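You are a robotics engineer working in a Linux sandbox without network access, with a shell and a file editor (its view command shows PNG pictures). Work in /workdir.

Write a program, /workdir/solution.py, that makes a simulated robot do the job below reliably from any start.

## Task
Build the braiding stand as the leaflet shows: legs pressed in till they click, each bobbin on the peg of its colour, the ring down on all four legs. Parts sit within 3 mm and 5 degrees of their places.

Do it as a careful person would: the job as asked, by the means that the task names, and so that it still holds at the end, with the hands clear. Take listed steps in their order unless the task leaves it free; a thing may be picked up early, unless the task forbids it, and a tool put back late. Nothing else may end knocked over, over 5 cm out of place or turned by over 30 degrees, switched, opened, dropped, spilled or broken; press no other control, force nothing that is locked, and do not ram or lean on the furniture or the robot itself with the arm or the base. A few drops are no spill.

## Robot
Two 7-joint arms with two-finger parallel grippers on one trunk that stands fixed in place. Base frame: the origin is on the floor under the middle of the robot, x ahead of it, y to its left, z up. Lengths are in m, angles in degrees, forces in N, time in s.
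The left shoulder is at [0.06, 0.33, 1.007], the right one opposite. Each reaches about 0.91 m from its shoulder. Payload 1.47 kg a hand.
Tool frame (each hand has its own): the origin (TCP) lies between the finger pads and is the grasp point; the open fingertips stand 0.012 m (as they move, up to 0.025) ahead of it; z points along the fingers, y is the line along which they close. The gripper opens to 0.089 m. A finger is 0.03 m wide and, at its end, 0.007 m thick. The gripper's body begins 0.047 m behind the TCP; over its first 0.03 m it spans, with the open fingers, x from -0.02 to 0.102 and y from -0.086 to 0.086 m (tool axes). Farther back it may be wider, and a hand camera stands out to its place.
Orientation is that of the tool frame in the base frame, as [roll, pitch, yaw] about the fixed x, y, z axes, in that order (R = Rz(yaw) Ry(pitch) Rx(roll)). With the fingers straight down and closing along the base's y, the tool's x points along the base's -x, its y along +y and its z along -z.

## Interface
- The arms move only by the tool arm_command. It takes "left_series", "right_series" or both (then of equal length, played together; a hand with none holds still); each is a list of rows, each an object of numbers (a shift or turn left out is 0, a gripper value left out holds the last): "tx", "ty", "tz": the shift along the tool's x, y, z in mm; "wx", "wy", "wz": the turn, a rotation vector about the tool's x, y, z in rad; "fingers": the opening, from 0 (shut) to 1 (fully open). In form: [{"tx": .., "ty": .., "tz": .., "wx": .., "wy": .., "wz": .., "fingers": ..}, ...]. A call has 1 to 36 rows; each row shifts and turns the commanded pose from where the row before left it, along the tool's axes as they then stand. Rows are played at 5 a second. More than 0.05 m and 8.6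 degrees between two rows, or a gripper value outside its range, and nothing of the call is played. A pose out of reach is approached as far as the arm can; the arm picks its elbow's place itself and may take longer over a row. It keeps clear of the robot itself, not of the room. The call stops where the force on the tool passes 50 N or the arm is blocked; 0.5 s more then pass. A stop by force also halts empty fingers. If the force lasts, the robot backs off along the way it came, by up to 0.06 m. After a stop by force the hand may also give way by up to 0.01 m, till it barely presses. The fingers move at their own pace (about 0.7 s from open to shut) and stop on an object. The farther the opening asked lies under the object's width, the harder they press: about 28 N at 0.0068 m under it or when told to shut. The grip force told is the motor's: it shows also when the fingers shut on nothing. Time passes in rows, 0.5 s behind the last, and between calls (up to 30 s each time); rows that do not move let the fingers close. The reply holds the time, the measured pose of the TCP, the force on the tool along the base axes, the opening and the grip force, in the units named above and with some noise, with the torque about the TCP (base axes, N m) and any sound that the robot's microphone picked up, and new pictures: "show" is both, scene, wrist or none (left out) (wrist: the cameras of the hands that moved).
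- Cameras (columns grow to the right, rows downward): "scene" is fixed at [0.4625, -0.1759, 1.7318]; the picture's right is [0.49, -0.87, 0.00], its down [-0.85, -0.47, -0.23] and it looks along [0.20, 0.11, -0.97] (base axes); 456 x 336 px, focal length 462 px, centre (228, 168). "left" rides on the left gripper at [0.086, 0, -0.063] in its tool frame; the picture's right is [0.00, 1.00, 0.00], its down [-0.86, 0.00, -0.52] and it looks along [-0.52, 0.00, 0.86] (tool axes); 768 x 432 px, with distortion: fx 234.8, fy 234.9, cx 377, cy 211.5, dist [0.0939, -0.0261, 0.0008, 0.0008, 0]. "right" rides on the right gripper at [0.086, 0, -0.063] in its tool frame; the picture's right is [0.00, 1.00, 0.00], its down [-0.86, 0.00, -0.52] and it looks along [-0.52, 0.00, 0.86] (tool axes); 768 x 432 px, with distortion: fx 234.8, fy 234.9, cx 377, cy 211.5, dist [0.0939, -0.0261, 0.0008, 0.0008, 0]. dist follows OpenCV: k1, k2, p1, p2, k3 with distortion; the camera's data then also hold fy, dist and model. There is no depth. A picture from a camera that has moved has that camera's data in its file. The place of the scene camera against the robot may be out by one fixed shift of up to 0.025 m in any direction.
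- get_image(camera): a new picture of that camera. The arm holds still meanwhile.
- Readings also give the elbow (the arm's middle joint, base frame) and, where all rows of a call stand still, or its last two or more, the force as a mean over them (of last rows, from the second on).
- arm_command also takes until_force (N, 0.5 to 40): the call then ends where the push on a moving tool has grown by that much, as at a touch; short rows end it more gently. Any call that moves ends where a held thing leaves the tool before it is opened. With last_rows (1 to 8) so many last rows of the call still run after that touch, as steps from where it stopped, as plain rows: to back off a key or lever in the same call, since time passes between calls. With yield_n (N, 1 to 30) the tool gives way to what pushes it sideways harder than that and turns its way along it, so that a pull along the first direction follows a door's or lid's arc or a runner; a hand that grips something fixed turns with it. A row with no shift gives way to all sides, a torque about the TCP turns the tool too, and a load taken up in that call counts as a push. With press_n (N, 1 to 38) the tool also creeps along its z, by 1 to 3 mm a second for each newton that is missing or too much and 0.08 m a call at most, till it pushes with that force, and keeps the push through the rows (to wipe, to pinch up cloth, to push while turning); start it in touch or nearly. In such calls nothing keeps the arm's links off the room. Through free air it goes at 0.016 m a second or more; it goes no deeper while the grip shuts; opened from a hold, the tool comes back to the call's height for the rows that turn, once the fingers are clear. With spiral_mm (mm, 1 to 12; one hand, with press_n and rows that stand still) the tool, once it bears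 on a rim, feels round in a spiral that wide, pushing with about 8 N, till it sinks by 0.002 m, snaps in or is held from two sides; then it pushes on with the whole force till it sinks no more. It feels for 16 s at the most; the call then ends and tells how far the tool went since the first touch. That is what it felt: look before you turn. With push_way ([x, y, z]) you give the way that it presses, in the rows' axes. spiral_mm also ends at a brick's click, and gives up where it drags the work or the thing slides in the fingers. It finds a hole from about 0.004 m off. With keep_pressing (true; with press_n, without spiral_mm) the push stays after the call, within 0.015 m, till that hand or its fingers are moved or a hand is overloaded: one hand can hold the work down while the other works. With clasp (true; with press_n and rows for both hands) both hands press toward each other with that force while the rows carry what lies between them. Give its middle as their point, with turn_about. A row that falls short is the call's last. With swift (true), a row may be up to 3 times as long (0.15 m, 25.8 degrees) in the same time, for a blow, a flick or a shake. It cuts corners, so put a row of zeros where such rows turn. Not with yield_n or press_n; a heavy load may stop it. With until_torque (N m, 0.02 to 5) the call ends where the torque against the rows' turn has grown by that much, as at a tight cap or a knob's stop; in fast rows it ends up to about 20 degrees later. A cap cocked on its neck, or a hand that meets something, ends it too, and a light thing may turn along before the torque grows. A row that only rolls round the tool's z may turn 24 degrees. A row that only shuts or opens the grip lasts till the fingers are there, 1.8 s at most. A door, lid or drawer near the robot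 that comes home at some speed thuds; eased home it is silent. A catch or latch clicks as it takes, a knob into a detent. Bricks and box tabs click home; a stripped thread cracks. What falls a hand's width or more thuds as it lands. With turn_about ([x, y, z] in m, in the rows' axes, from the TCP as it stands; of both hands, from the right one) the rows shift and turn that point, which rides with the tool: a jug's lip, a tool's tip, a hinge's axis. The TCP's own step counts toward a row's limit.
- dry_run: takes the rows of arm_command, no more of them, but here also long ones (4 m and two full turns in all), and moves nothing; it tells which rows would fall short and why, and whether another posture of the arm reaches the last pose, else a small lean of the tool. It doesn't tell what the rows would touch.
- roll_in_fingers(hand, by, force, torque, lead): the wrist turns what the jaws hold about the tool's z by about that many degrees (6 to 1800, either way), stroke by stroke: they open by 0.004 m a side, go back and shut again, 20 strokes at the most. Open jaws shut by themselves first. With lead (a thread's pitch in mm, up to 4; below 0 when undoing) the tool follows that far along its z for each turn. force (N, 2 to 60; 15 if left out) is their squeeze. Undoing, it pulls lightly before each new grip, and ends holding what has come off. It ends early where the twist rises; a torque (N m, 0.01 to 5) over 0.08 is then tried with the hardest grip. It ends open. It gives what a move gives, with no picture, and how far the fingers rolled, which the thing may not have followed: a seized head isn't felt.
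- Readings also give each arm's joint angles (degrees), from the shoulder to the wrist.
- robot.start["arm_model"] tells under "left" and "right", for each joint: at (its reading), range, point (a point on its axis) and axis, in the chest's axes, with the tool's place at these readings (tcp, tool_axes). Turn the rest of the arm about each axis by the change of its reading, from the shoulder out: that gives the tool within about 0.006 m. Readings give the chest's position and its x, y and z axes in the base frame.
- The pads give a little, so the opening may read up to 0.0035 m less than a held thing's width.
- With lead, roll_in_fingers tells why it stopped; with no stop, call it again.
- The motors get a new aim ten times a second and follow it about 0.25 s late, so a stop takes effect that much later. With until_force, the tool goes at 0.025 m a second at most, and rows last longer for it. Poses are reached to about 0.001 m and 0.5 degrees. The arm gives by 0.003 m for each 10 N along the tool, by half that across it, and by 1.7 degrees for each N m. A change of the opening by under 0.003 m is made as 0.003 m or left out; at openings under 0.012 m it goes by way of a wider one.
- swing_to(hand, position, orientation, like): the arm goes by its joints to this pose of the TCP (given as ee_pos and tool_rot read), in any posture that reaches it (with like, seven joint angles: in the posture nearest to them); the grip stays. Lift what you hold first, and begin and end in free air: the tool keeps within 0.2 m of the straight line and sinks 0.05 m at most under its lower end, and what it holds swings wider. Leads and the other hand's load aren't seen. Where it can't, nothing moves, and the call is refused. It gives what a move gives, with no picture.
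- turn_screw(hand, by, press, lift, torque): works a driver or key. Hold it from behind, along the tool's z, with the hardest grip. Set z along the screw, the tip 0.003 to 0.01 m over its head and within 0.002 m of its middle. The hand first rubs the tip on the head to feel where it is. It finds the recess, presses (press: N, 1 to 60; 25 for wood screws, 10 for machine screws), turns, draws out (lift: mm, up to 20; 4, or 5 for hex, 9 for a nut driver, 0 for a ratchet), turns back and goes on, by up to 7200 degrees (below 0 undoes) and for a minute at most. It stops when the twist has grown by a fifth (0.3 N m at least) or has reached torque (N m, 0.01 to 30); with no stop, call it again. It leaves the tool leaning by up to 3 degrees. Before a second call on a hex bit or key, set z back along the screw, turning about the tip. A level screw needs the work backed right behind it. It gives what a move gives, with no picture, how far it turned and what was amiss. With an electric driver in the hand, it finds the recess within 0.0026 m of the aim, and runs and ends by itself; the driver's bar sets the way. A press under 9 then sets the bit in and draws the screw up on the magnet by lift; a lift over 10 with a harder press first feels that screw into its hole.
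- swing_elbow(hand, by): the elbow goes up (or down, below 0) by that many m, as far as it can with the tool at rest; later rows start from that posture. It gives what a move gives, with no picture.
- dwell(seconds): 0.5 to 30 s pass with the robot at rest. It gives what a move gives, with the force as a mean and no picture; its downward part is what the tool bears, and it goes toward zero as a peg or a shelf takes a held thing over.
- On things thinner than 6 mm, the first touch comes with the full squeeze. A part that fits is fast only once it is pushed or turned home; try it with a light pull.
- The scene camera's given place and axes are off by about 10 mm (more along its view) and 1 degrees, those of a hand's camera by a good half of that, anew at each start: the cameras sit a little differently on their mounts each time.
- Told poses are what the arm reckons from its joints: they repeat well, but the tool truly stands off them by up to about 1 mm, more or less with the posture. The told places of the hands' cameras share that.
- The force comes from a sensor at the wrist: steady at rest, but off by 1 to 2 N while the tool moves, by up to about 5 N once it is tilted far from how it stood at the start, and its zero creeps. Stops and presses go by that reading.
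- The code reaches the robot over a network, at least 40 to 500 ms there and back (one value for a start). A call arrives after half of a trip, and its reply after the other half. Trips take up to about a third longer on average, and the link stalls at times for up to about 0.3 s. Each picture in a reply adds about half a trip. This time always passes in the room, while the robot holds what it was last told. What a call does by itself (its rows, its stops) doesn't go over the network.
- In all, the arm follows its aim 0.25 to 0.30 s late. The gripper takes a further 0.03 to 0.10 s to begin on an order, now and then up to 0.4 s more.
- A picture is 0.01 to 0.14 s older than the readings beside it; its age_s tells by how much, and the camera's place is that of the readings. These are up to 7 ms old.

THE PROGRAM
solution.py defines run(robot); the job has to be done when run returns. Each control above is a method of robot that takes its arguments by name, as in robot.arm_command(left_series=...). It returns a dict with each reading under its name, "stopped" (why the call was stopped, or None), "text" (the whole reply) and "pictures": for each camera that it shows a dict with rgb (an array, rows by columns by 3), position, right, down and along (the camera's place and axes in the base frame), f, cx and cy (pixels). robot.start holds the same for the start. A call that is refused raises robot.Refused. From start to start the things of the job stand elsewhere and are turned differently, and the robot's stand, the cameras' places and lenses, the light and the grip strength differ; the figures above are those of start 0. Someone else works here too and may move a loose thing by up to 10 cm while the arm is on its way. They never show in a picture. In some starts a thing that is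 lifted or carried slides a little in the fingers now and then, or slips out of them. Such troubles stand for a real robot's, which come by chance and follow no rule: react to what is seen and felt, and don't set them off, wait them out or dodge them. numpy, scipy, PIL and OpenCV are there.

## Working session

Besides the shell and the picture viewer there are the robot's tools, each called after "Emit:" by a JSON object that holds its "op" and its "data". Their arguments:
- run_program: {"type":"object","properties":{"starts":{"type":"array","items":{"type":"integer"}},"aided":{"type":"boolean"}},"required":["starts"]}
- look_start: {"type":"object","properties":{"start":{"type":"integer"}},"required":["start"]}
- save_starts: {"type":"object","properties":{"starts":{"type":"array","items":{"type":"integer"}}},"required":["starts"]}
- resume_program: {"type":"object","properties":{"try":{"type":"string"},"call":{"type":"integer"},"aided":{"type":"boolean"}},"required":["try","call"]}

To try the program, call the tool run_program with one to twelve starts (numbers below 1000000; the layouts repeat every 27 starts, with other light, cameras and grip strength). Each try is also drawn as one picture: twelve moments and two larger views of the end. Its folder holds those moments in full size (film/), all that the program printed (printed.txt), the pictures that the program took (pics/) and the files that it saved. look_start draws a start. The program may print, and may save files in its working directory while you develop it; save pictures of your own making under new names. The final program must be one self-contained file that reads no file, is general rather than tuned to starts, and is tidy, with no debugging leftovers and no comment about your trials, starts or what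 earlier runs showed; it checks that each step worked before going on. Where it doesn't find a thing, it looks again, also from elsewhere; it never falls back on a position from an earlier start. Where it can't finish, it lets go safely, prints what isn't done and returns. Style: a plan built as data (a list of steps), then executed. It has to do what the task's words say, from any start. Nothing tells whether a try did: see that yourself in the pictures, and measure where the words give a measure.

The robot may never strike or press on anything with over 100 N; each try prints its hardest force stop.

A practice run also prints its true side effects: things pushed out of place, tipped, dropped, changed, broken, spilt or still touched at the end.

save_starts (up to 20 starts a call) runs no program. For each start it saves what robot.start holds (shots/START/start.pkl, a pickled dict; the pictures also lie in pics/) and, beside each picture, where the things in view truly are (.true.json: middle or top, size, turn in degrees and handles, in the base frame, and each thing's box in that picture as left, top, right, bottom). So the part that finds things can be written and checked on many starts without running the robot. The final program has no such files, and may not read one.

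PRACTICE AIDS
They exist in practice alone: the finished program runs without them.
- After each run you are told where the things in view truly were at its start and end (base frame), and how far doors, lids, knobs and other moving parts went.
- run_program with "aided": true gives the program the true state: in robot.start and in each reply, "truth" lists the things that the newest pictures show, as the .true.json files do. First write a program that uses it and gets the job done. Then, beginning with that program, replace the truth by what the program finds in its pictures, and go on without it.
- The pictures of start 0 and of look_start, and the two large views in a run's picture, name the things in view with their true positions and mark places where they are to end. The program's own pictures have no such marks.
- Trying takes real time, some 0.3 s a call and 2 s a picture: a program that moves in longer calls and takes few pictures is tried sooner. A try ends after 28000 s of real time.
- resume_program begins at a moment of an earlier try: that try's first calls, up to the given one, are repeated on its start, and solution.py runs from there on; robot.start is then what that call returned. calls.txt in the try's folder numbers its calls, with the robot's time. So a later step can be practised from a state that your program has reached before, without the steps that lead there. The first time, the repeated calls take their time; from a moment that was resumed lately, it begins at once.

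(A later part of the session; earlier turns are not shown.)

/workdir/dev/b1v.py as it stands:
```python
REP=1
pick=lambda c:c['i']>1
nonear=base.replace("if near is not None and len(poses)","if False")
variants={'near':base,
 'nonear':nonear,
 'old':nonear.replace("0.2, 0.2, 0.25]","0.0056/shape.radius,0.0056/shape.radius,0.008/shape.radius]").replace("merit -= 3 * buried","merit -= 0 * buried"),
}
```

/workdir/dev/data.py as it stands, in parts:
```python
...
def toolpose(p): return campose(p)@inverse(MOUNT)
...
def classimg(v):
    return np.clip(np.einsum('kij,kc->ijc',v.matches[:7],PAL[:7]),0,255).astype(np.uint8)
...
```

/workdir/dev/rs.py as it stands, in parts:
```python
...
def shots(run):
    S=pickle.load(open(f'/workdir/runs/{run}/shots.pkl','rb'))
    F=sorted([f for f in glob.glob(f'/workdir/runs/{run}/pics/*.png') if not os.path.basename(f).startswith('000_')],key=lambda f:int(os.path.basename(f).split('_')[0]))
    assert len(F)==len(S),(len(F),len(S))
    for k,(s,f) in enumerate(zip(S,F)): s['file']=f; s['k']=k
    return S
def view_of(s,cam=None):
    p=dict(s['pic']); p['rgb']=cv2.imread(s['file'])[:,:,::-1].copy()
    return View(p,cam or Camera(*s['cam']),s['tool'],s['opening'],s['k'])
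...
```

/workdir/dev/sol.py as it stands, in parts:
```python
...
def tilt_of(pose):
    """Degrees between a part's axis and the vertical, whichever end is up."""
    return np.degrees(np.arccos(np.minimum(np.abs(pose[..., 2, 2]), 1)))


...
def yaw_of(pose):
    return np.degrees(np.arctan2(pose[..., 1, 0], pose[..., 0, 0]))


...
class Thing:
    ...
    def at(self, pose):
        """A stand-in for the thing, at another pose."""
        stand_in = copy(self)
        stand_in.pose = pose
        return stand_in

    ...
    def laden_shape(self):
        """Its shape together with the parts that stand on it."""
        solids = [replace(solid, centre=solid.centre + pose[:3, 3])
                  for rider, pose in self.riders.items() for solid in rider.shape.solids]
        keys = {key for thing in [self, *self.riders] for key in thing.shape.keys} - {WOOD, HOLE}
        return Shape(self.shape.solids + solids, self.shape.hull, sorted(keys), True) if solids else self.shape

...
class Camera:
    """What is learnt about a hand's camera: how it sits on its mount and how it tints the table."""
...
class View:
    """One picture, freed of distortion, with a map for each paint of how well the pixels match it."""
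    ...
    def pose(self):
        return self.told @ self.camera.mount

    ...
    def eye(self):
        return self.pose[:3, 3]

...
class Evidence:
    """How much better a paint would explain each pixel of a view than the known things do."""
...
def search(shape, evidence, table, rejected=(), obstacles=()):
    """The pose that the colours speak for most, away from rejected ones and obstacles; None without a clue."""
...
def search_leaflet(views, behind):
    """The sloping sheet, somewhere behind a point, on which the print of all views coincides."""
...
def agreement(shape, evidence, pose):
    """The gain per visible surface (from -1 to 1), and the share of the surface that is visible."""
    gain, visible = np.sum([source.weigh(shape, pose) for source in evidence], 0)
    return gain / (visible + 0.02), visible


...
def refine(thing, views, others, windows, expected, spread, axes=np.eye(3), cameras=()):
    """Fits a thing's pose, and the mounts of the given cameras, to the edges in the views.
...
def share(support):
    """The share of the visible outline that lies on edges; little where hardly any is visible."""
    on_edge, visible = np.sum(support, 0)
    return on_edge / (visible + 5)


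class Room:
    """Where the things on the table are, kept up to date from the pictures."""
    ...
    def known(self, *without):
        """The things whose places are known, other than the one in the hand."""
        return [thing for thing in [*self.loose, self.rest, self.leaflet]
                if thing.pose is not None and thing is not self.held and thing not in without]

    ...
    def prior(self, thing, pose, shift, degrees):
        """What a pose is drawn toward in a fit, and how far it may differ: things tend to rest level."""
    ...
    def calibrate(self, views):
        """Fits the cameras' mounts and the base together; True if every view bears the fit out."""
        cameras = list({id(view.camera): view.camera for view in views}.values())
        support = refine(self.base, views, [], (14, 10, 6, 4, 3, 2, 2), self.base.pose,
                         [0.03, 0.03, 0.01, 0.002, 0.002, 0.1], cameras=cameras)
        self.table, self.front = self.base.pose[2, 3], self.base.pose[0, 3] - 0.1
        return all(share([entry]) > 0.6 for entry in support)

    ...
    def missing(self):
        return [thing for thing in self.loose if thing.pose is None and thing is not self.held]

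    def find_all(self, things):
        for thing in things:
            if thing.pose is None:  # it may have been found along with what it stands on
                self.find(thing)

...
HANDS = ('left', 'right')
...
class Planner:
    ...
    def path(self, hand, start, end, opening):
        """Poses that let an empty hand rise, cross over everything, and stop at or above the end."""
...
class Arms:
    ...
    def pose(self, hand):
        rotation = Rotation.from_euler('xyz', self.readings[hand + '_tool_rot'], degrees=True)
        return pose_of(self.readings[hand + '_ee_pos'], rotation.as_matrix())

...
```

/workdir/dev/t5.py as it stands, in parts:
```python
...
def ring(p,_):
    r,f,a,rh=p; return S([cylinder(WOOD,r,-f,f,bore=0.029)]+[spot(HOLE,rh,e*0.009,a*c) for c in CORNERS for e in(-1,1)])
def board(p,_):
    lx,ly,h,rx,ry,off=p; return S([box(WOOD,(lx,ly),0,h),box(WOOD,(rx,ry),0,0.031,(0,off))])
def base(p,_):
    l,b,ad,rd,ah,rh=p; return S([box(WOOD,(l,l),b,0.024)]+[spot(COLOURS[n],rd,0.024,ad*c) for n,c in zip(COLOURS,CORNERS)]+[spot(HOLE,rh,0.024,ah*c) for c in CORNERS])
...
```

View /workdir/runs/033_start74/film.png

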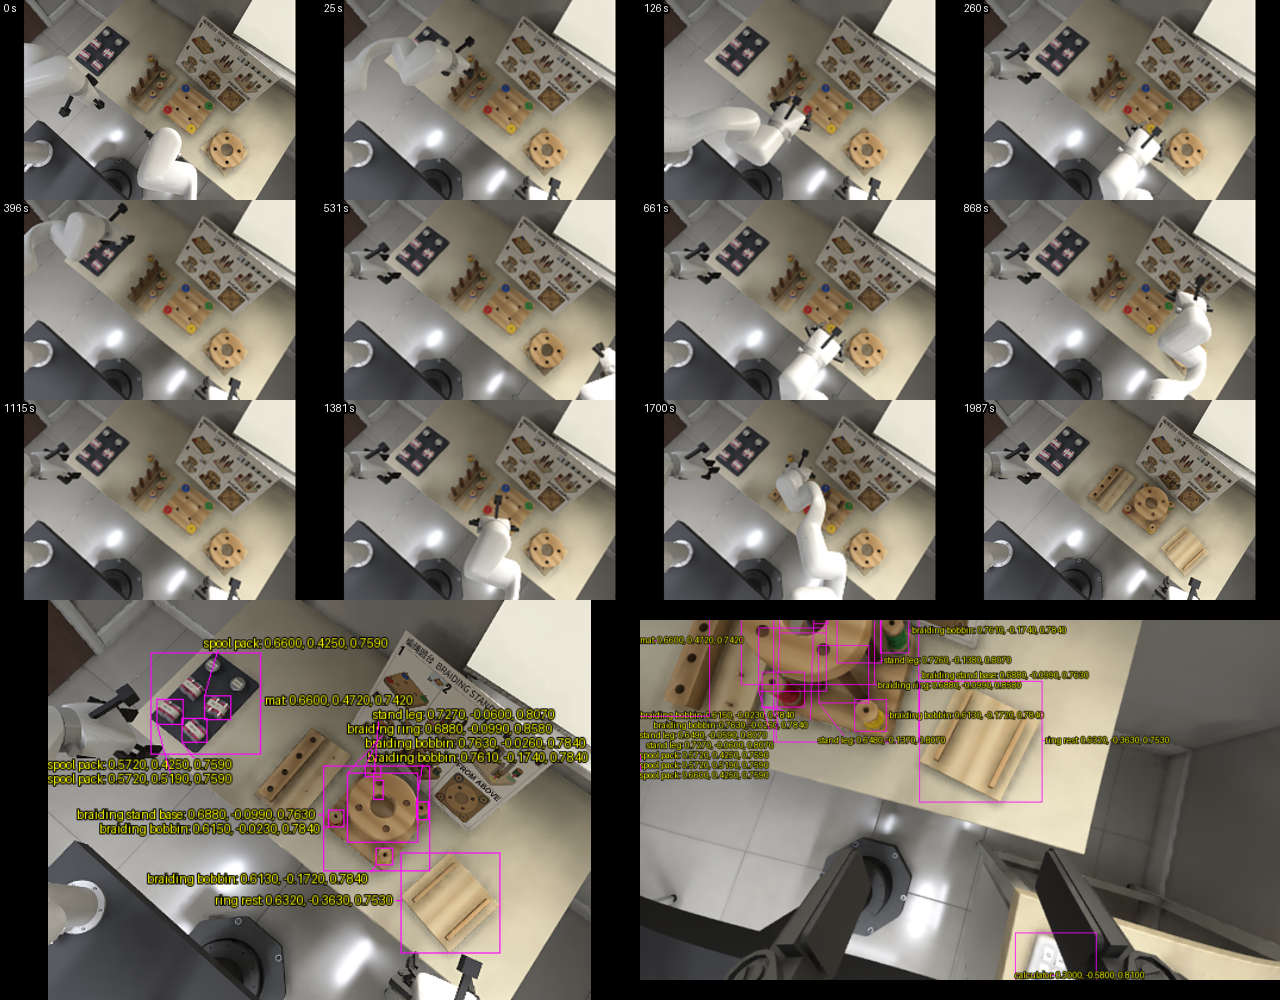

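```bash
cd /workdir && ls runs/033_start74/pics | head -30; cat runs/033_start74/pics/$(ls runs/033_start74/pics | grep json | sed -n 5p); cat dev/rs.py; cat dev/trace.py; sed -n 1,110p src/b_vision.py
```

```text
000_left.json
000_left.png
000_right.json
000_right.png
000_scene.json
000_scene.png
005_left.json
005_left.png
006_right.json
006_right.png
009_right.json
009_right.png
013_right.json
013_right.png
016_right.json
016_right.png
020_right.json
020_right.png
025_left.json
025_left.png
028_left.json
028_left.png
032_left.json
032_left.png
035_left.json
035_left.png
039_left.json
039_left.png
043_left.json
043_left.png
{"position": [0.4934, -0.3505, 1.1213], "right": [0.2614, -0.9652, -0.0002], "down": [-0.963, -0.2608, -0.0682], "along": [0.0658, 0.018, -0.9976], "f": 234.8, "cx": 377.0, "cy": 211.5, "fy": 234.9, "dist": [0.0939, -0.0261, 0.0008, 0.0008, 0], "model": "radial", "age_s": 0.04}"""replay shots of a run"""
from data import *
import cv2,json
TN=dict(ring='braiding ring',leg='stand leg',board='leg board',bobbin='braiding bobbin',base='braiding stand base')
def shots(run):
    S=pickle.load(open(f'/workdir/runs/{run}/shots.pkl','rb'))
    F=sorted([f for f in glob.glob(f'/workdir/runs/{run}/pics/*.png') if not os.path.basename(f).startswith('000_')],key=lambda f:int(os.path.basename(f).split('_')[0]))
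    assert len(F)==len(S),(len(F),len(S))
    for k,(s,f) in enumerate(zip(S,F)): s['file']=f; s['k']=k
    return S
def view_of(s,cam=None):
    p=dict(s['pic']); p['rgb']=cv2.imread(s['file'])[:,:,::-1].copy()
    return View(p,cam or Camera(*s['cam']),s['tool'],s['opening'],s['k'])
_R=Room()
def room_of(s):
    r=_R; r.table=s['table']; r.views=[]
    for t,(n,p) in zip([*r.loose,r.rest,r.leaflet],s['state']): t.pose=None if p is None else p.copy(); t.since=0
    r.held=None if s['held'] is None else r.loose[s['held']]
    return r
def terr(t,s):
    c=[x for x in s['truth'] or [] if x['name']==TN.get(t.kind)]
    if not c or t.pose is None: return 'n/a'
    x=min(c,key=lambda x:length(x['centre']-t.pose[:3,3])); d=(t.pose[:3,3]-x['centre'])*1000
    return '%s t%.1f/%d'%(d.round(1),tilt_of(t.pose),min(x['tilt'],180-x['tilt']))


# ===== DEV TRACE =====
import pickle as _pk, time as _tm, traceback as _tb, os as _os
np.set_printoptions(precision=1, suppress=True, linewidth=200)
_T = {'truth': {}, 'f': None, 'b': None, 'shots': []}
_TN = dict(ring='braiding ring', leg='stand leg', board='leg board', bobbin='braiding bobbin', base='braiding stand base')
def _log(*a):
    print(*a, file=_T['f'], flush=True)
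def _pd(T): return '[%.4f %.4f %.4f|%.1f %.1f %.1f]' % (*T[:3, 3], *angles_of(T))
class _Proxy:
    def __init__(s, r): s._r = r; s.start = r.start; s.Refused = r.Refused; s.n = 0
    def __getattr__(s, name):
        f = getattr(s._r, name)
        def call(**k):
            s.n += 1
            try: rep = f(**k)
            except s._r.Refused as e: _log(s.n, name, 'REFUSED', e); raise
            if name == 'get_image': _T['truth'] = rep.get('truth'); _T['pic'] = rep['pictures'][k['camera']]
            elif name == 'dry_run':
                if 'fall short' in rep['text']: _log(s.n, 'DRY', rep['text'][:260].replace('\n', ' '))
            else:
                h = k.get('hand') or ('left' if 'left_series' in k else 'right')
                T = pose_of(rep[h + '_ee_pos'], Rotation.from_euler('xyz', rep[h + '_tool_rot'], degrees=True).as_matrix())
                ex = [x for x in rep['text'].split('\n') if x.startswith(('heard', 'the ')) and 'joints allow' not in x]
                o = {a: v for a, v in k.items() if a in ('until_force', 'press_n', 'spiral_mm')}
                _log(s.n, '%.0fs' % rep['time_s'], name[:5], h[0], len(k.get(h + '_series', [])), o or '', _pd(T), 'o%.1f' % (1000 * rep[h + '_opening']), 'F', np.array(rep[h + '_wrist_force']),
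                     'J', np.array(rep[h + '_joint angles']).astype(int) if name != 'arm_command' or len(k[h + '_series']) > 9 and not o else '', (rep['stopped'] or '')[11:110], *[x[:90] for x in ex])
            return rep
        return call
def _err(t):
    c = [x for x in _T['truth'] or [] if x['name'] == _TN.get(t.kind)]
    if t.pose is None: return t.name + ' LOST'
    if not c: return '%s %s t%.0f' % (t.name, t.pose[:3, 3] * 1000, tilt_of(t.pose))
    x = min(c, key=lambda x: length(x['centre'] - t.pose[:3, 3])); d = (t.pose[:3, 3] - x['centre']) * 1000
    if t.shape.flat: d[2] = (t.pose[2, 3] - 0.74) * 1000
    return '%s err%s t%.1f/%d' % (t.name, d, tilt_of(t.pose), min(x['tilt'], 180 - x['tilt'])) + (' y%.1f' % ((yaw_of(t.pose) - x['yaw'] + 45) % 90 - 45) if t.kind in ('ring', 'base') else '')
def _wrap(cls, name, before=None, after=None):
    f = getattr(cls, name)
    def g(self, *a, **k):
        if before: before(self, *a, **k)
        r = f(self, *a, **k)
        if after: after(self, r, *a, **k)
        return r
    setattr(cls, name, g)
def _state(room): return [(t.name, None if t.pose is None else t.pose.copy()) for t in [*room.loose, room.rest, room.leaflet]]
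def _snap(b, v, hand):
    _T['shots'].append(dict(pic=_T['pic'], truth=_T['truth'], hand=hand, tool=b.arms.pose(hand), opening=b.arms.opening(hand), cam=copy(b.cameras[hand]), table=b.room.table,
                            held=b.room.loose.index(b.room.held) if b.room.held else None, state=_state(b.room), call=b.robot.n))
_wrap(Builder, 'snap', after=_snap)
_wrap(Room, 'fit_held', before=lambda r, v, t: _T.update(pre=r.held.pose.copy()), after=lambda r, ok, v, t: _log('   held', v.number, r.shaken, _err(r.held), 'chg', gap(_T['pre'], r.held.pose) * np.repeat([1000, 57.3], 3)))
_wrap(Room, 'take_in', before=lambda r, v, f: _T.update(miss=r.missing()), after=lambda r, c, v, f: _log('   look', v.number, '; '.join(('' if t in c else '?') + _err(t) for t in f), *['LOST ' + t.name for t in r.missing() if t not in _T['miss']]))
_wrap(Room, 'find', after=lambda r, ok, t: _log('   find', len(r.views_of(t)), _err(t)))
_wrap(Room, 'calibrate', after=lambda r, ok, v: _log('   calib', ok, _err(r.base), r.table, [gap(np.eye(4), c.mount) * np.repeat([1000, 57.3], 3) for c in _T['b'].cameras.values()]))
_wrap(Builder, 'choose', after=lambda b, r, *a: r[0] and _log('   CHOOSE', r[1].name, r[0].hand, 'cost %.1f' % r[0].cost, 'final' if r[0].final else 'RELAY', _pd(r[0].take), _pd(r[0].put), r[0].width))
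_wrap(Builder, 'slide_in', before=lambda b, t, d: _log('   slide_in', _pd(t)))
_wrap(Builder, 'press', before=lambda b, t, s: _log('   PRESS', s.name, np.array(b.misfit(t, s)) * [1000, 1000, 1], s in b.clicked))
_wrap(Builder, '__init__', after=lambda b, *a: _T.update(b=b))
_attempt, _run = attempt, run
def attempt(b, step):
    _log('==', step.title); ok = _attempt(b, step)
    if step.action.__name__ == 'inspect' and b.room.base.pose is not None:
        _log('   misfits', *[np.array(b.misfit(b.occupant(s), s)) * [1000, 1000, 1] for s in step.arguments[0] if b.occupant(s)], 'clicked', len(b.clicked))
    return ok
_init = Mishap.__init__
Mishap.__init__ = lambda s, m: (_init(s, m), _log('   MISHAP', m))[0]
def run(robot):
    _T['f'] = open('trace.txt', 'w'); t = _tm.time()
    try: _run(_Proxy(robot))
    except Exception: _log(_tb.format_exc()); print(_tb.format_exc()[-700:])
    _log('real', _tm.time() - t, 'cpu', _tm.process_time())
    for s in _T['shots']: s['pic'] = {k: v for k, v in s['pic'].items() if k != 'rgb'}; s['cam'] = (s['cam'].mount, s['cam'].tint)
    _pk.dump(_T['shots'], open('shots.pkl', 'wb'))
_wrap(Room, 'fit_held_from_aside', after=lambda r, q, *a: _log('   ASIDE', _err(r.held)))
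def _guard(f):
    def g(*a):
        try: return f(*a)
        except Mishap: raise
        except Exception: _log(_tb.format_exc()); print('CRASH'); raise
    g.__name__ = f.__name__
    return g
for _s in PLAN: _s.action = _guard(_s.action)


# ---------------------------------------------------------------------------------- pictures

# The tint of each paint, as (log red/green, log blue/green) less the table's, and its spread.
TINTS = {TABLE: ((0, 0), 0.05), WOOD: ((0.17, -0.2), 0.06), WALNUT: ((0.33, -0.25), 0.085),
         RED: ((1.1, 0.19), 0.22), GREEN: ((-0.66, -0.43), 0.19), BLUE: ((-0.5, 0.78), 0.22),
         YELLOW: ((0.13, -1.0), 0.17)}
TABLE_HEIGHT = 0.74
WORK_AREA = np.array([[0.42, -0.68], [0.92, 0.58]])


def sample(image, pixels):
    x, y = np.moveaxis(np.float32(pixels), -1, 0)
    return cv2.remap(np.asarray(image, np.float32), x, y, cv2.INTER_LINEAR, borderMode=cv2.BORDER_REPLICATE)


def in_work_area(points):
    return ((points[..., :2] > WORK_AREA[0]) & (points[..., :2] < WORK_AREA[1])).all(-1)


@dataclass
class Camera:
    """What is learnt about a hand's camera: how it sits on its mount and how it tints the table."""
    mount: np.ndarray
    tint: np.ndarray = None


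class View:
    """One picture, freed of distortion, with a map for each paint of how well the pixels match it."""

    def __init__(self, picture, camera, tool, opening, number):
        self.camera, self.number = camera, number
        axes = np.column_stack([picture['right'], picture['down'], picture['along']])
        self.told = pose_of(picture['position'], Rotation.from_matrix(axes).as_matrix())
        self.focal, self.middle = picture['f'], np.array([picture['cx'], picture['cy']])
        self.size = np.array(picture['rgb'].shape[1::-1])
        lens = np.array([[self.focal, 0, self.middle[0]], [0, picture['fy'], self.middle[1]], [0, 0, 1]])
        pinhole = lens * [[1, 1, 1], [1, self.focal / picture['fy'], 1], [1, 1, 1]]
        x, y = cv2.initUndistortRectifyMap(lens, np.array(picture['dist']), None, pinhole,
                                           self.size.tolist(), cv2.CV_32F)
        self.rgb = cv2.remap(picture['rgb'], x, y, cv2.INTER_CUBIC, borderMode=cv2.BORDER_REPLICATE)
        self.inside = (np.minimum(x, y) > 3) & (x < self.size[0] - 4) & (y < self.size[1] - 4)
        self.grid = np.stack(np.meshgrid(*(np.arange(0, count, 2, np.int16) for count in self.size)), -1)
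        balls = hand_balls(opening)
        balls = balls[(balls[:, 2] > -0.085) & (np.abs(balls[:, 0]) < 0.03)]
        self.balls = np.c_[placed(tool, balls[:, :3]), balls[:, 3] + 0.0015]  # what hides things
        self.matches = self.match_paints().astype(np.float16)
        self.moved_since = []  # stand-ins for the things that have been carried elsewhere since

    @property
    def pose(self):
        return self.told @ self.camera.mount

    @property
    def eye(self):
        return self.pose[:3, 3]

    def project(self, points):
        """Pixels of points, their depths, and whether they fall within the picture."""
        local = placed(inverse(self.pose), points)
        depth = np.maximum(local[..., 2], 0.01)
        pixels = local[..., :2] * (self.focal / depth)[..., None] + self.middle
        pixels = np.clip(pixels, 0, self.size - 1)
        whole = pixels.astype(int)
        return pixels, depth, self.inside[whole[..., 1], whole[..., 0]] & (depth > 0.02)

    def rays(self, pixels):
        """Rays through pixels, of unit depth."""
        plane = (pixels - self.middle) / self.focal
        return np.concatenate([plane, np.ones_like(plane[..., :1])], -1) @ self.pose[:3, :3].T

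    def at_height(self, pixels, height):
        """Where the rays through pixels meet a level plane."""
        rays = self.rays(pixels)
        return self.eye + rays * ((height - self.eye[2]) / np.minimum(rays[..., 2], -1e-3))[..., None]

    def softened(self):
        """The logarithm of the slightly blurred colours."""
        return np.log(cv2.GaussianBlur(np.float32(self.rgb), (0, 0), 1.0) + 4)

    def match_paints(self):
        soft = self.softened()
        tints, light = soft[..., [0, 2]] - soft[..., [1]], soft.mean(-1)
        work = in_work_area(self.at_height(self.grid, TABLE_HEIGHT))
        if self.camera.tint is None:
            self.camera.tint = table_tint(tints[::2, ::2][work])
        tints -= self.camera.tint
        matches = np.zeros((PRINT + 1, *light.shape), np.float32)
        for paint, (tint, spread) in TINTS.items():
            offsets, way = tints - np.float32(tint), unit(np.float32(tint))
            squares = (offsets ** 2).sum(-1) - (paint >= RED) * 0.8 * np.maximum(offsets @ way, 0) ** 2
            matches[paint] = np.exp(-0.5 * squares / spread ** 2) * 0.1 / spread
        dark = np.clip((np.percentile(light[::2, ::2][work], 70) - light - 0.45) / 0.6, 0, 1)
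        matches[WALNUT] *= 0.1 + 2 * dark
        matches[WOOD] *= 1 - 0.7 * dark
        matches /= matches.sum(0) + 0.02
        closed = cv2.morphologyEx(light, cv2.MORPH_CLOSE, np.ones((41, 41), np.uint8))
        matches[HOLE] = np.clip((closed - light - 0.1) / 0.35, 0, 1) * (1 - matches[RED:HOLE].sum(0))
        matches[PRINT] = 1
        return matches

    def in_sight(self, points, things):
        """Which points are hidden neither by things nor by the fingers."""
        rays = points - self.eye
        reach, ways = length(rays), unit(rays)
        centres, radii = self.balls[:, :3] - self.eye, self.balls[:, 3]
        along = ways @ centres.T
        free = ~((length(centres) ** 2 - along ** 2 < radii ** 2) & (along < reach[:, None] + radii)).any(1)
        for thing in things + self.moved_since:
```

```bash
cd /workdir && python3 - <<'E'
import cv2,glob,os,numpy as np
F=sorted([f for f in glob.glob('runs/033_start74/pics/*.png') if not os.path.basename(f).startswith('000_')],key=lambda f:int(os.path.basename(f).split('_')[0]))
print([os.path.basename(f) for f in F[:14]])
im=[cv2.imread(f) for f in F[2:10]]
cv2.imwrite('v/s74a.png',np.vstack([np.hstack(im[i:i+2]) for i in range(0,8,2)]))
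E
cat dev/data.py; cat dev/b2.py; cat dev/b1.py
```

```text
['005_left.png', '006_right.png', '009_right.png', '013_right.png', '016_right.png', '020_right.png', '025_left.png', '028_left.png', '032_left.png', '035_left.png', '039_left.png', '043_left.png', '047_left.png', '051_left.png']
import pickle,glob,numpy as np,sys,os
sys.path.insert(0,'/workdir/dev')
os.system('cat /workdir/src/[a-z]_*.py > /workdir/dev/sol.py')
from sol import *
import sol
np.set_printoptions(precision=4,suppress=True,linewidth=170)
_s=pickle.load(open('/workdir/shots/0/start.pkl','rb'))
def campose(p): return pose_of(p['position'],Rotation.from_matrix(np.column_stack([p['right'],p['down'],p['along']])).as_matrix())
MOUNT=inverse(pose_of(_s['left_ee_pos'],Rotation.from_euler('xyz',_s['left_tool_rot'],degrees=True).as_matrix()))@campose(_s['pictures']['left'])
def toolpose(p): return campose(p)@inverse(MOUNT)
SURVEYS=[1,5,6,12,13,17,18,19,21,22,23,24]
def log(name): return pickle.load(open(f'/workdir/runs/{name}/log.pkl','rb'))
def truth(L):
    out={}
    for t,c,r in L:
        for th in r['truth']: out[(th['name'],tuple(th['centre']))]=th
    return list(out.values())
PAL=np.array([(200,200,200),(120,180,230),(30,60,110),(0,0,255),(0,200,0),(255,60,0),(0,230,255),(255,0,255),(255,255,255)],float)
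def classimg(v):
    return np.clip(np.einsum('kij,kc->ijc',v.matches[:7],PAL[:7]),0,255).astype(np.uint8)
def draw(v,things,sc=1,gain=1.3):
    im=cv2.resize(np.clip(v.rgb[:,:,::-1]*gain,0,255).astype(np.uint8),None,fx=sc,fy=sc,interpolation=cv2.INTER_CUBIC)
    things=[t for t in things if t.pose is not None]
    for t in things:
        m=match_edges(t,v,[o for o in things if o is not t],2)
        if m is None: continue
        uv=v.project(m[0])[0]
        for q,e,w in zip(uv,m[2],m[3]):
            good=np.linalg.norm(q-e)<1.2 and w>0.25
            cv2.circle(im,tuple(((q+0.5)*sc-0.5).round().astype(int).tolist()),0 if sc<2 else 1,(0,255,0) if good else (0,0,255),-1)
    return im
def views_of(L,cams=None,opening=0.0887):
    cams=cams or {'left':Camera(np.eye(4)),'right':Camera(np.eye(4))}
    return [View(r['pictures'][c],cams[c],toolpose(r['pictures'][c]),opening,i) for i,(t,c,r) in enumerate(L) if c!='scene'],cams
from rs import *
import time
from multiprocessing import Pool
def one(run):
    S=shots(run); s=S[10]; cams={}
    for x in S[10:]: cams.setdefault(x['hand'],Camera(*x['cam']))
    if len(cams)<2: return None
    r=Room(); r.table=s['table']; r.base.pose=s['state'][0][1]; r.leaflet.pose=s['state'][-1][1]
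    r.views=[view_of(x,cams[x['hand']]) for x in S[2:10]]
    t=time.time(); r.find_all(r.missing()); bad=[]
    T=[x for q in S[2:10] for x in q['truth'] or []]
    for th in r.loose[1:]:
        if th.pose is None: bad.append(th.name+' MISSING'); continue
        c=[x for x in T if x['name']==TN[th.kind]]
        if not c: continue
        x=min(c,key=lambda x:length((x['centre']-th.pose[:3,3])[:2])); d=(th.pose[:3,3]-x['centre'])*1000
        if th.shape.flat: d[2]=0
        if length(d)>3.5 or abs(tilt_of(th.pose)-min(x['tilt'],180-x['tilt']))>5 or (th.kind=='ring' and abs((yaw_of(th.pose)-x['yaw']+45)%90-45)>3): bad.append('%s %s t%.0f/%d'%(th.name,d.round(1),tilt_of(th.pose),x['tilt']))
    return run,round(time.time()-t),bad
runs=[d.split('/')[-2] for d in sorted(glob.glob('/workdir/runs/0[23]*/shots.pkl')) if d.split('/')[-2]>='022']
with Pool(2) as p: R=[x for x in p.map(one,runs,1) if x]
print(len(R),np.mean([x[1] for x in R]))
for x in R:
    if x[2]: print(x)
from rs import *
import sol,time
from multiprocessing import Pool
src=open('sol.py').read(); i=src.index('def resting_poses(shape'); j=src.index('def search_leaflet'); base=src[i:j]
exec(open('b1v.py').read())
cases=[c for c in pickle.load(open('cases.pkl','rb')) if pick(c)]
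def one(c):
    S=shots(c['run']); k=c['k']; n=2; res={v:'' for v in variants}; V=[]
    if S[k-1]['held'] is None: k-=1
    for j in range(k,min(k+4,c['k1']+1,len(S))):
        if S[j]['held'] is not None: break
        V.append(view_of(S[j]))
        if len(V)<2: continue
        for name,code in variants.items():
            ns=dict(vars(sol)); exec(code,ns); sol.search=ns['search']
            r=room_of(S[j]); t=r.loose[c['i']]
            if r.base.pose is None: r=room_of(S[c['k']])
            r.board.riders={}; r.base.riders={}; t.pose=None; r.views=list(V)
            t.last_pose=shifted(c['last'] if c['i']>1 else pose_of((*c['pose'][:2,3],0.92)),np.r_[0.015,0.015,0.03])
            for rep in range(REP):
                t.pose=None; ok=r.find(t)
                res[name]+='-' if not ok else '+' if length(t.pose[:3,3]-c['pose'][:3,3])<0.005 else 'X'
    return res
t0=time.time()
with Pool(2) as p: R=p.map(one,cases,1)
for v in variants:
    print(v,' '.join(r[v] for r in R),{ch:sum(r[v].count(ch) for r in R) for ch in '+-X'})
print(time.time()-t0)
```

View /workdir/v/s74a.png

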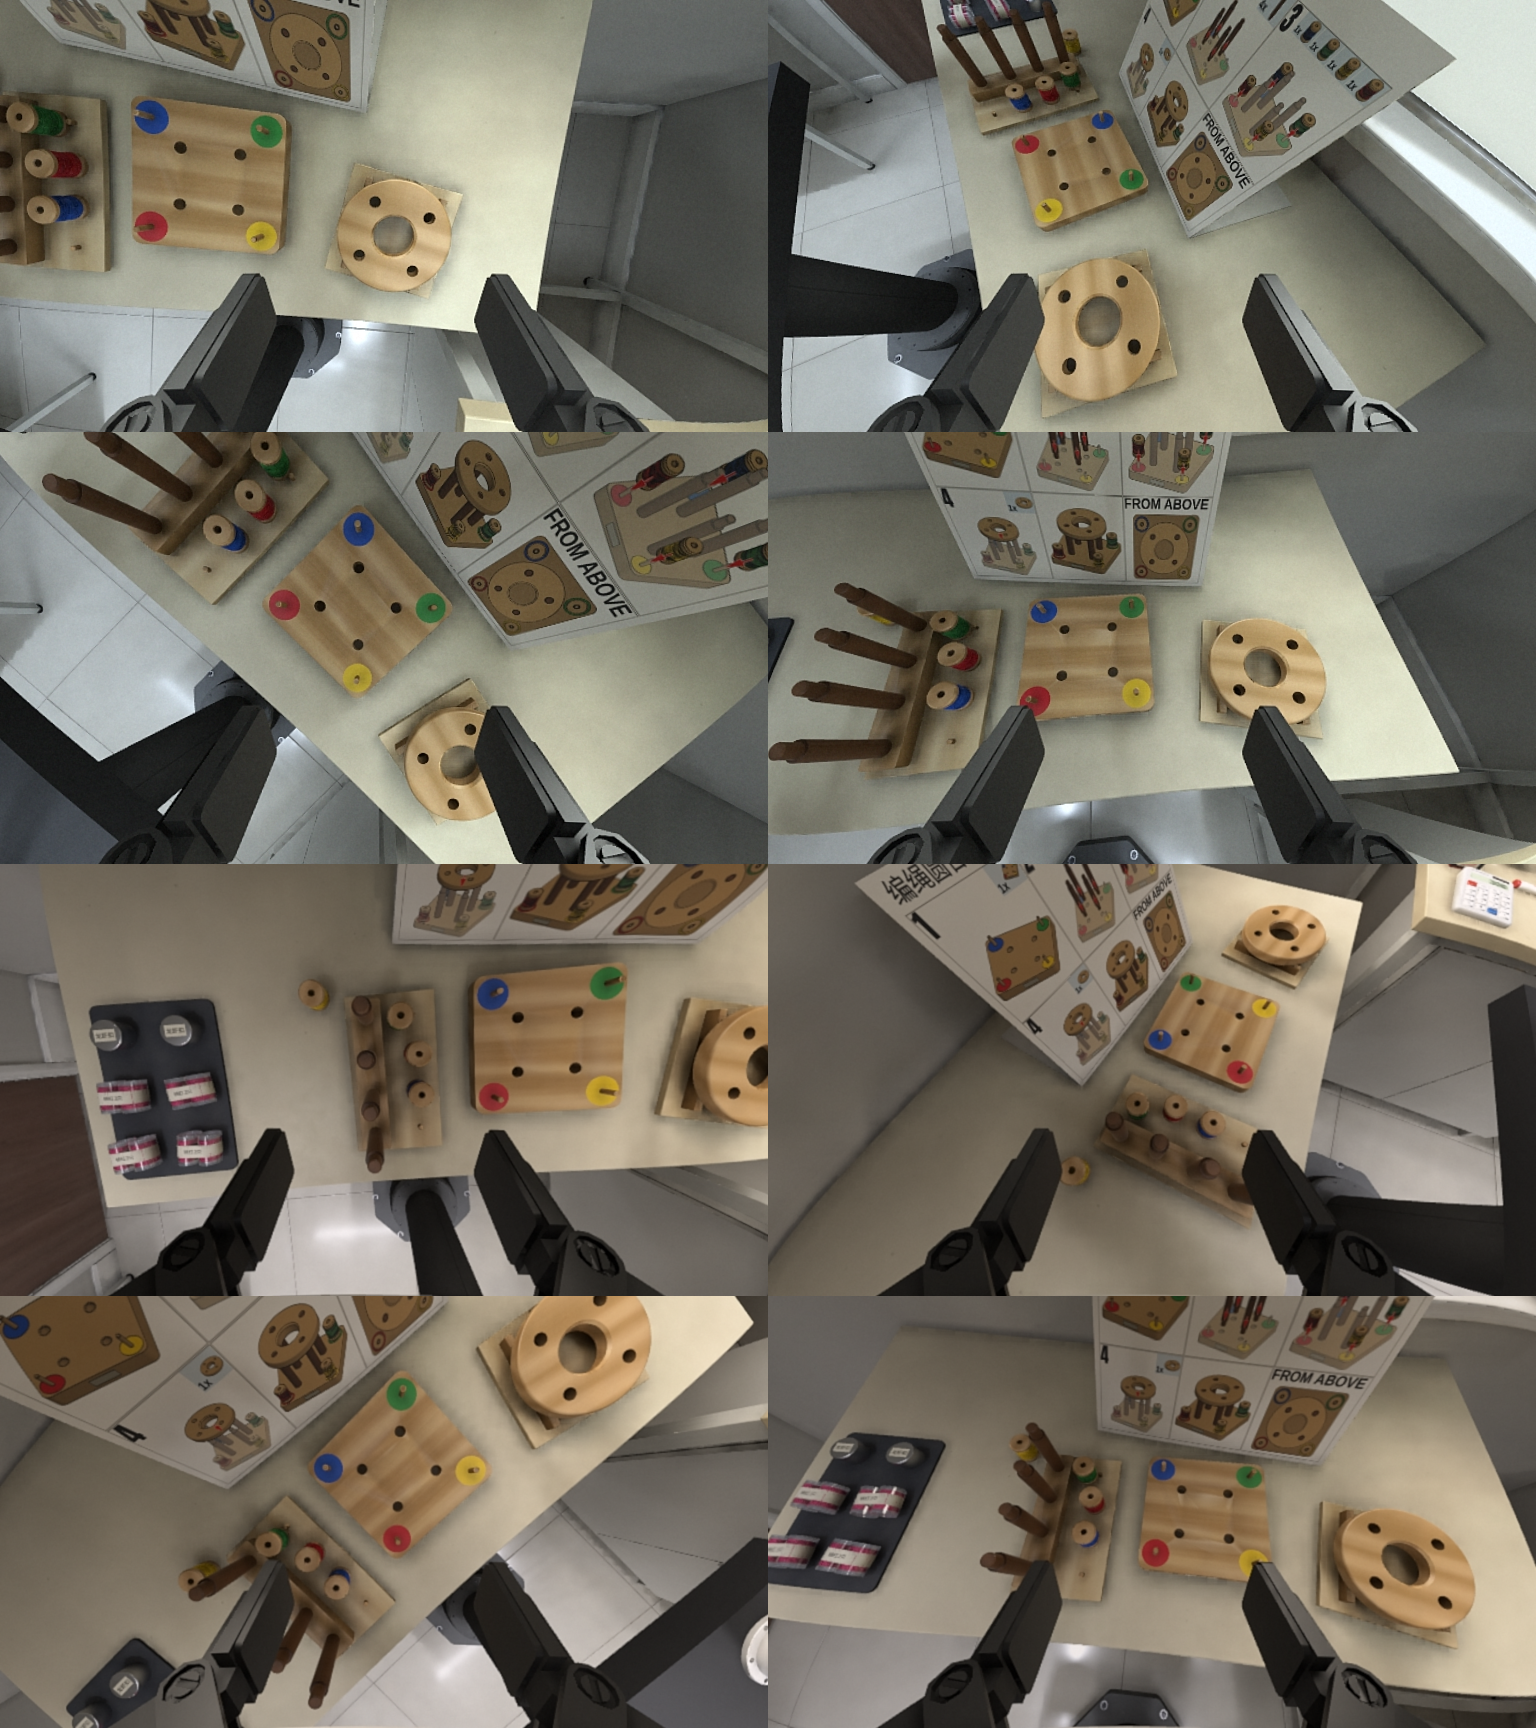

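```bash
cd /workdir/dev && cat > rp.py <<'E'
"""replay the survey of a run without trace"""
from data import *
import cv2,json,time
def pics(run):
    F=sorted([f for f in glob.glob(f'/workdir/runs/{run}/pics/*.png') if not os.path.basename(f).startswith('000_')],key=lambda f:int(os.path.basename(f).split('_')[0]))
    out=[]
    for f in F:
        p=json.load(open(f[:-3]+'json')); p['file']=f; p['hand']='left' if 'left' in os.path.basename(f) else 'right'; out.append(p)
    return out
def mkview(p,cams,k,opening=0.0887):
    p=dict(p); p['rgb']=cv2.imread(p['file'])[:,:,::-1].copy()
    return View(p,cams[p['hand']],toolpose(p),opening,k)
def survey(run):
    P=pics(run); cams={h:Camera(np.eye(4)) for h in HANDS}
    V=[mkview(p,cams,k) for k,p in enumerate(P[:10])][2:]
    r=Room(); ev=[Evidence(v,[]) for v in V]
    r.base.pose=search(r.base.shape,ev,r.table); ok=r.calibrate(V); r.views=V
    r.leaflet.pose=search_leaflet(V,r.base.pose[:3,3])
    return r,V,cams,P,ok
E
cat > r1.py <<'E'
from rp import *
r,V,cams,P,ok=survey('033_start74'); print(ok,r.base.pose[:3,3],[c.tint for c in cams.values()])
_s=Room.settle
import sol
def settle(self,thing,pose,views):
    res=_s(self,thing,pose,views)
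    t=thing.at(pose); others=self.known(thing)
    sup=refine(t,views,others,(8,5,3,2),*self.prior(thing,pose,0.01,15))
    print('  settle',thing.name,pose[:3,3],round(yaw_of(pose)),round(tilt_of(pose)),res,'share %.2f'%share(sup),'gain %.2f %.2f'%agreement(thing.shape,[Evidence(v,others) for v in views],t.pose),t.pose[:3,3])
    return res
Room.settle=settle
t=time.time(); r.find_all(r.missing()); print(time.time()-t)
for th in r.loose: print(th.name,None if th.pose is None else th.pose[:3,3])
im=[classimg(v) for v in V]
cv2.imwrite('../v/s74b.png',cv2.resize(np.vstack([np.hstack(im[i:i+2]) for i in range(0,8,2)]),None,fx=0.8,fy=0.8,interpolation=cv2.INTER_AREA))
E
python3 r1.py
```

```text
True [ 0.6881 -0.099   0.7403] [array([ 0.075, -0.145], dtype=float32), array([-0.005, -0.125], dtype=float32)]
  settle ring [ 0.6336 -0.3642  0.7743] -102 0 True share 0.93 gain 0.91 2.11 [ 0.6325 -0.3631  0.7764]
  settle leg board [0.6627 0.1239 0.7403] 4 0 False share 0.54 gain 0.09 4.11 [0.66   0.1225 0.7402]
  settle leg board [0.6542 0.1114 0.7403] -6 0 True share 0.57 gain 0.14 3.79 [0.6601 0.1204 0.7388]
  settle leg [0.5729 0.1562 0.812 ] 0 0 True share 0.95 gain 0.54 1.37 [0.5734 0.1562 0.8136]
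  settle leg [0.6309 0.1564 0.8121] 0 0 True share 0.87 gain 0.52 1.31 [0.6314 0.1561 0.8137]
  settle leg [0.6889 0.1566 0.8122] 0 0 True share 0.90 gain 0.49 0.92 [0.6895 0.1561 0.8138]
  settle leg [0.7469 0.1568 0.8124] 0 0 True share 0.83 gain 0.47 1.25 [0.7475 0.1557 0.8137]
  settle green bobbin [0.7428 0.1077 0.7713] -94 1 True share 0.76 gain 0.54 1.60 [0.7435 0.1078 0.7713]
  settle blue bobbin [0.6299 0.088  0.769 ] 30 4 True share 0.82 gain 0.46 1.81 [0.6314 0.086  0.7713]
  settle yellow bobbin [0.7845 0.227  0.7611] -175 6 True share 0.81 gain 0.65 1.15 [0.7848 0.2283 0.7602]
  settle red bobbin [0.69   0.0861 0.7704] 59 2 True share 0.77 gain 0.47 1.65 [0.6893 0.0859 0.7713]
21.96882390975952
base [ 0.6881 -0.099   0.7403]
ring [ 0.6325 -0.3631  0.7764]
leg board [0.6604 0.12   0.7403]
leg [0.5734 0.1562 0.8136]
leg [0.6314 0.1561 0.8137]
leg [0.6895 0.1561 0.8137]
leg [0.7475 0.1558 0.8136]
green bobbin [0.7435 0.1077 0.7713]
blue bobbin [0.6314 0.086  0.7713]
yellow bobbin [0.7848 0.2283 0.7602]
red bobbin [0.6893 0.0859 0.7712]
```

View /workdir/v/s74b.png

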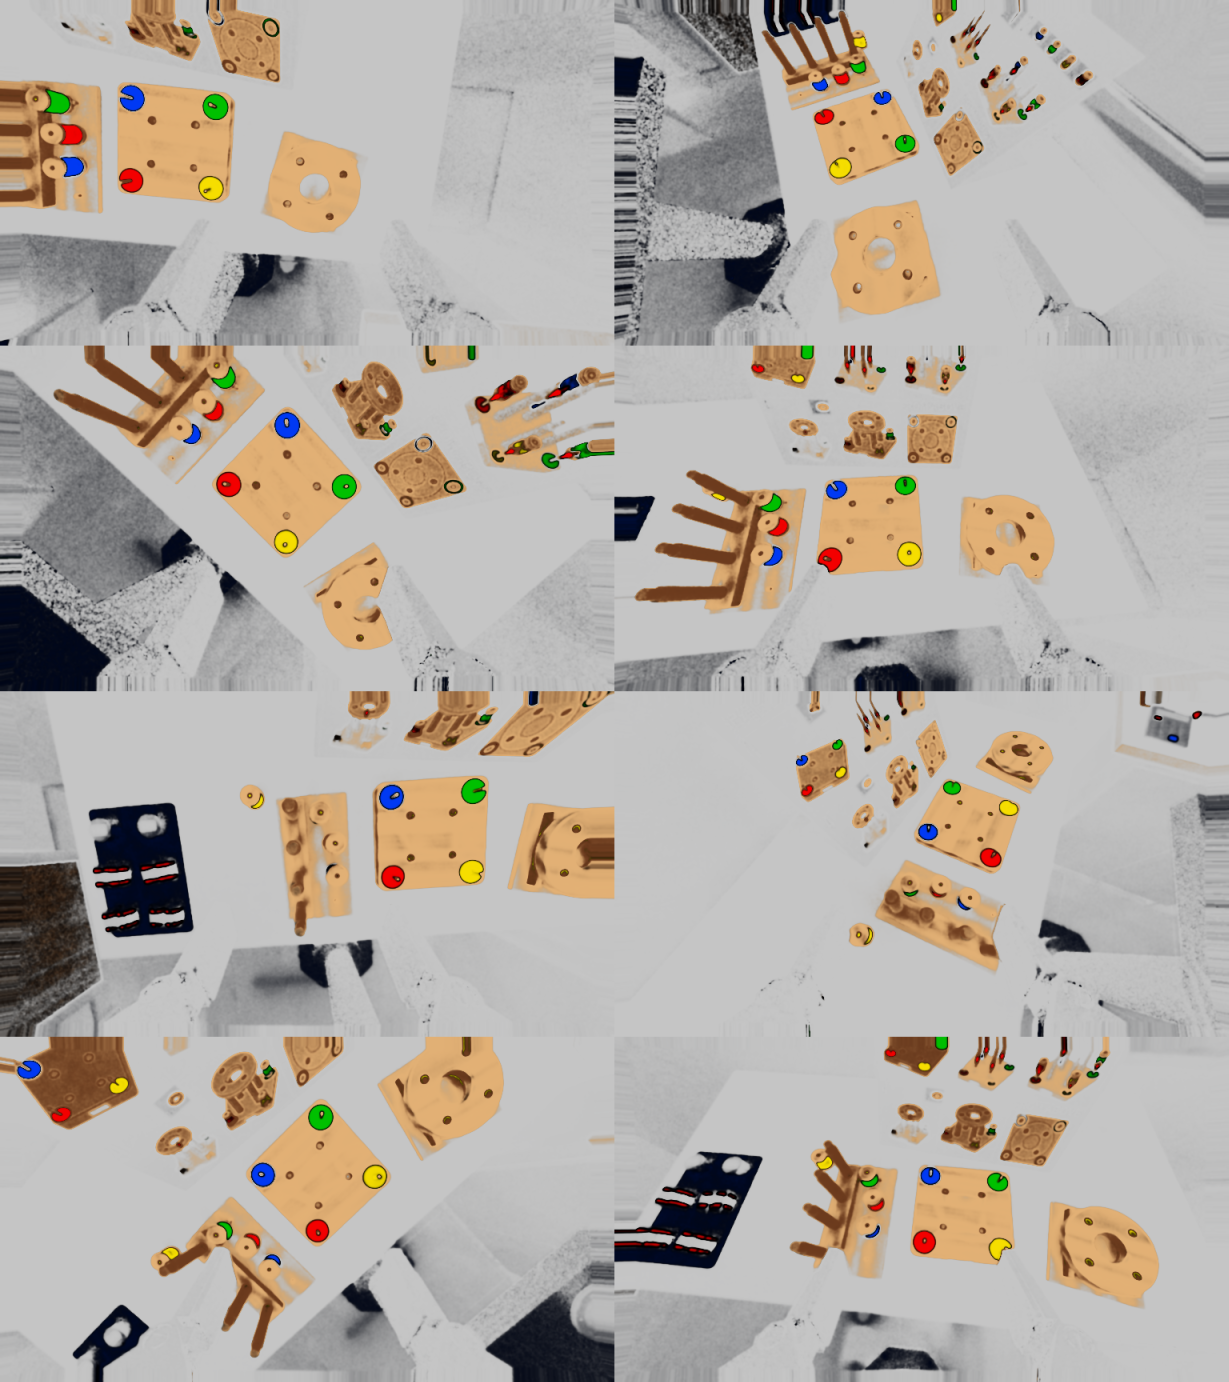

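```bash
cd /workdir/dev && cat > r2.py <<'E'
from rs import *
from multiprocessing import Pool
def one(run):
    S=shots(run); s=S[10]; cams={}
    for x in S[10:]: cams.setdefault(x['hand'],Camera(*x['cam']))
    if len(cams)<2: return None
    r=Room(); r.table=s['table']; r.base.pose=s['state'][0][1]; r.leaflet.pose=s['state'][-1][1]; r.ring.pose=s['state'][1][1]
    V=[view_of(x,cams[x['hand']]) for x in S[2:10]]
    pose=s['state'][2][1]
    if pose is None: return None
    others=r.known(); ev=[Evidence(v,others) for v in V]; t=r.board.at(pose)
    sh=share(refine(t,V,others,(3,2),*r.prior(r.board,pose,0.004,5)))
    out=[sh,agreement(r.board.shape,ev,pose)[0],agreement(r.board.laden_shape(),ev,pose)[0]]
    for th,(n,p) in zip(r.loose,s['state']): th.pose=p
    mins=[]
    for th in [r.ring,r.base,*r.legs,*r.bobbins.values()]:
        if th.pose is None: mins.append((np.nan,np.nan)); continue
        others=r.known(th); t=th.at(th.pose)
        mins.append((share(refine(t,V,others,(3,2),*r.prior(th,th.pose,0.004,5))),agreement(th.shape,[Evidence(v,others) for v in V],th.pose)[0]))
    mins=np.array(mins)
    return run,out+[*mins[0],*mins[1],*mins[2:6].min(0),*mins[6:].min(0)]
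runs=[d.split('/')[-2] for d in sorted(glob.glob('/workdir/runs/0[23]*/shots.pkl')) if d.split('/')[-2]>='022']
seen=set(); runs=[r for r in runs if r.split('_')[1] not in seen and not seen.add(r.split('_')[1])]
with Pool(2) as p: R=[x for x in p.map(one,runs,1) if x]
A=np.array([x[1] for x in R]); print(len(R)); np.set_printoptions(precision=2)
print('board share, gain, laden | ring s g | base s g | leg s g | bobbin s g')
print(np.nanpercentile(A,[0,5,25,50,100],axis=0))
for i in np.argsort(A[:,1])[:8]: print(R[i][0],A[i])
E
time python3 r2.py
```

```text
64
board share, gain, laden | ring s g | base s g | leg s g | bobbin s g
[[0.41 0.08 0.32 0.86 0.63 0.93 0.78 0.76 0.33 0.67 0.33]
 [0.44 0.15 0.34 0.88 0.82 0.95 0.8  0.79 0.34 0.67 0.35]
 [0.47 0.22 0.43 0.9  0.87 0.96 0.82 0.83 0.41 0.7  0.38]
 [0.49 0.27 0.46 0.92 0.89 0.97 0.83 0.85 0.46 0.71 0.4 ]
 [0.57 0.45 0.63 0.94 0.94 0.98 0.88 0.88 0.55 0.77 0.48]]
032_start65 [0.5  0.08 0.33 0.93 0.89 0.97 0.83 0.85 0.46 0.73 0.4 ]
025_start26 [0.49 0.12 0.43 0.93 0.93 0.97 0.83 0.86 0.37 0.75 0.45]
029_start36 [0.49 0.14 0.39 0.93 0.9  0.98 0.84 0.82 0.47 0.72 0.42]
029_start35 [0.43 0.15 0.39 0.91 0.84 0.97 0.86 0.78 0.38 0.7  0.4 ]
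024_start11 [0.51 0.16 0.46 0.93 0.9  0.97 0.88 0.86 0.42 0.72 0.39]
024_start7 [0.44 0.18 0.37 0.92 0.87 0.95 0.81 0.81 0.45 0.7  0.38]
023_start22 [0.44 0.18 0.38 0.91 0.88 0.95 0.81 0.83 0.34 0.69 0.44]
025_start18 [0.48 0.18 0.32 0.94 0.87 0.97 0.82 0.88 0.41 0.74 0.37]
real	3m14.701s
user	5m37.575s
sys	0m8.821s
```

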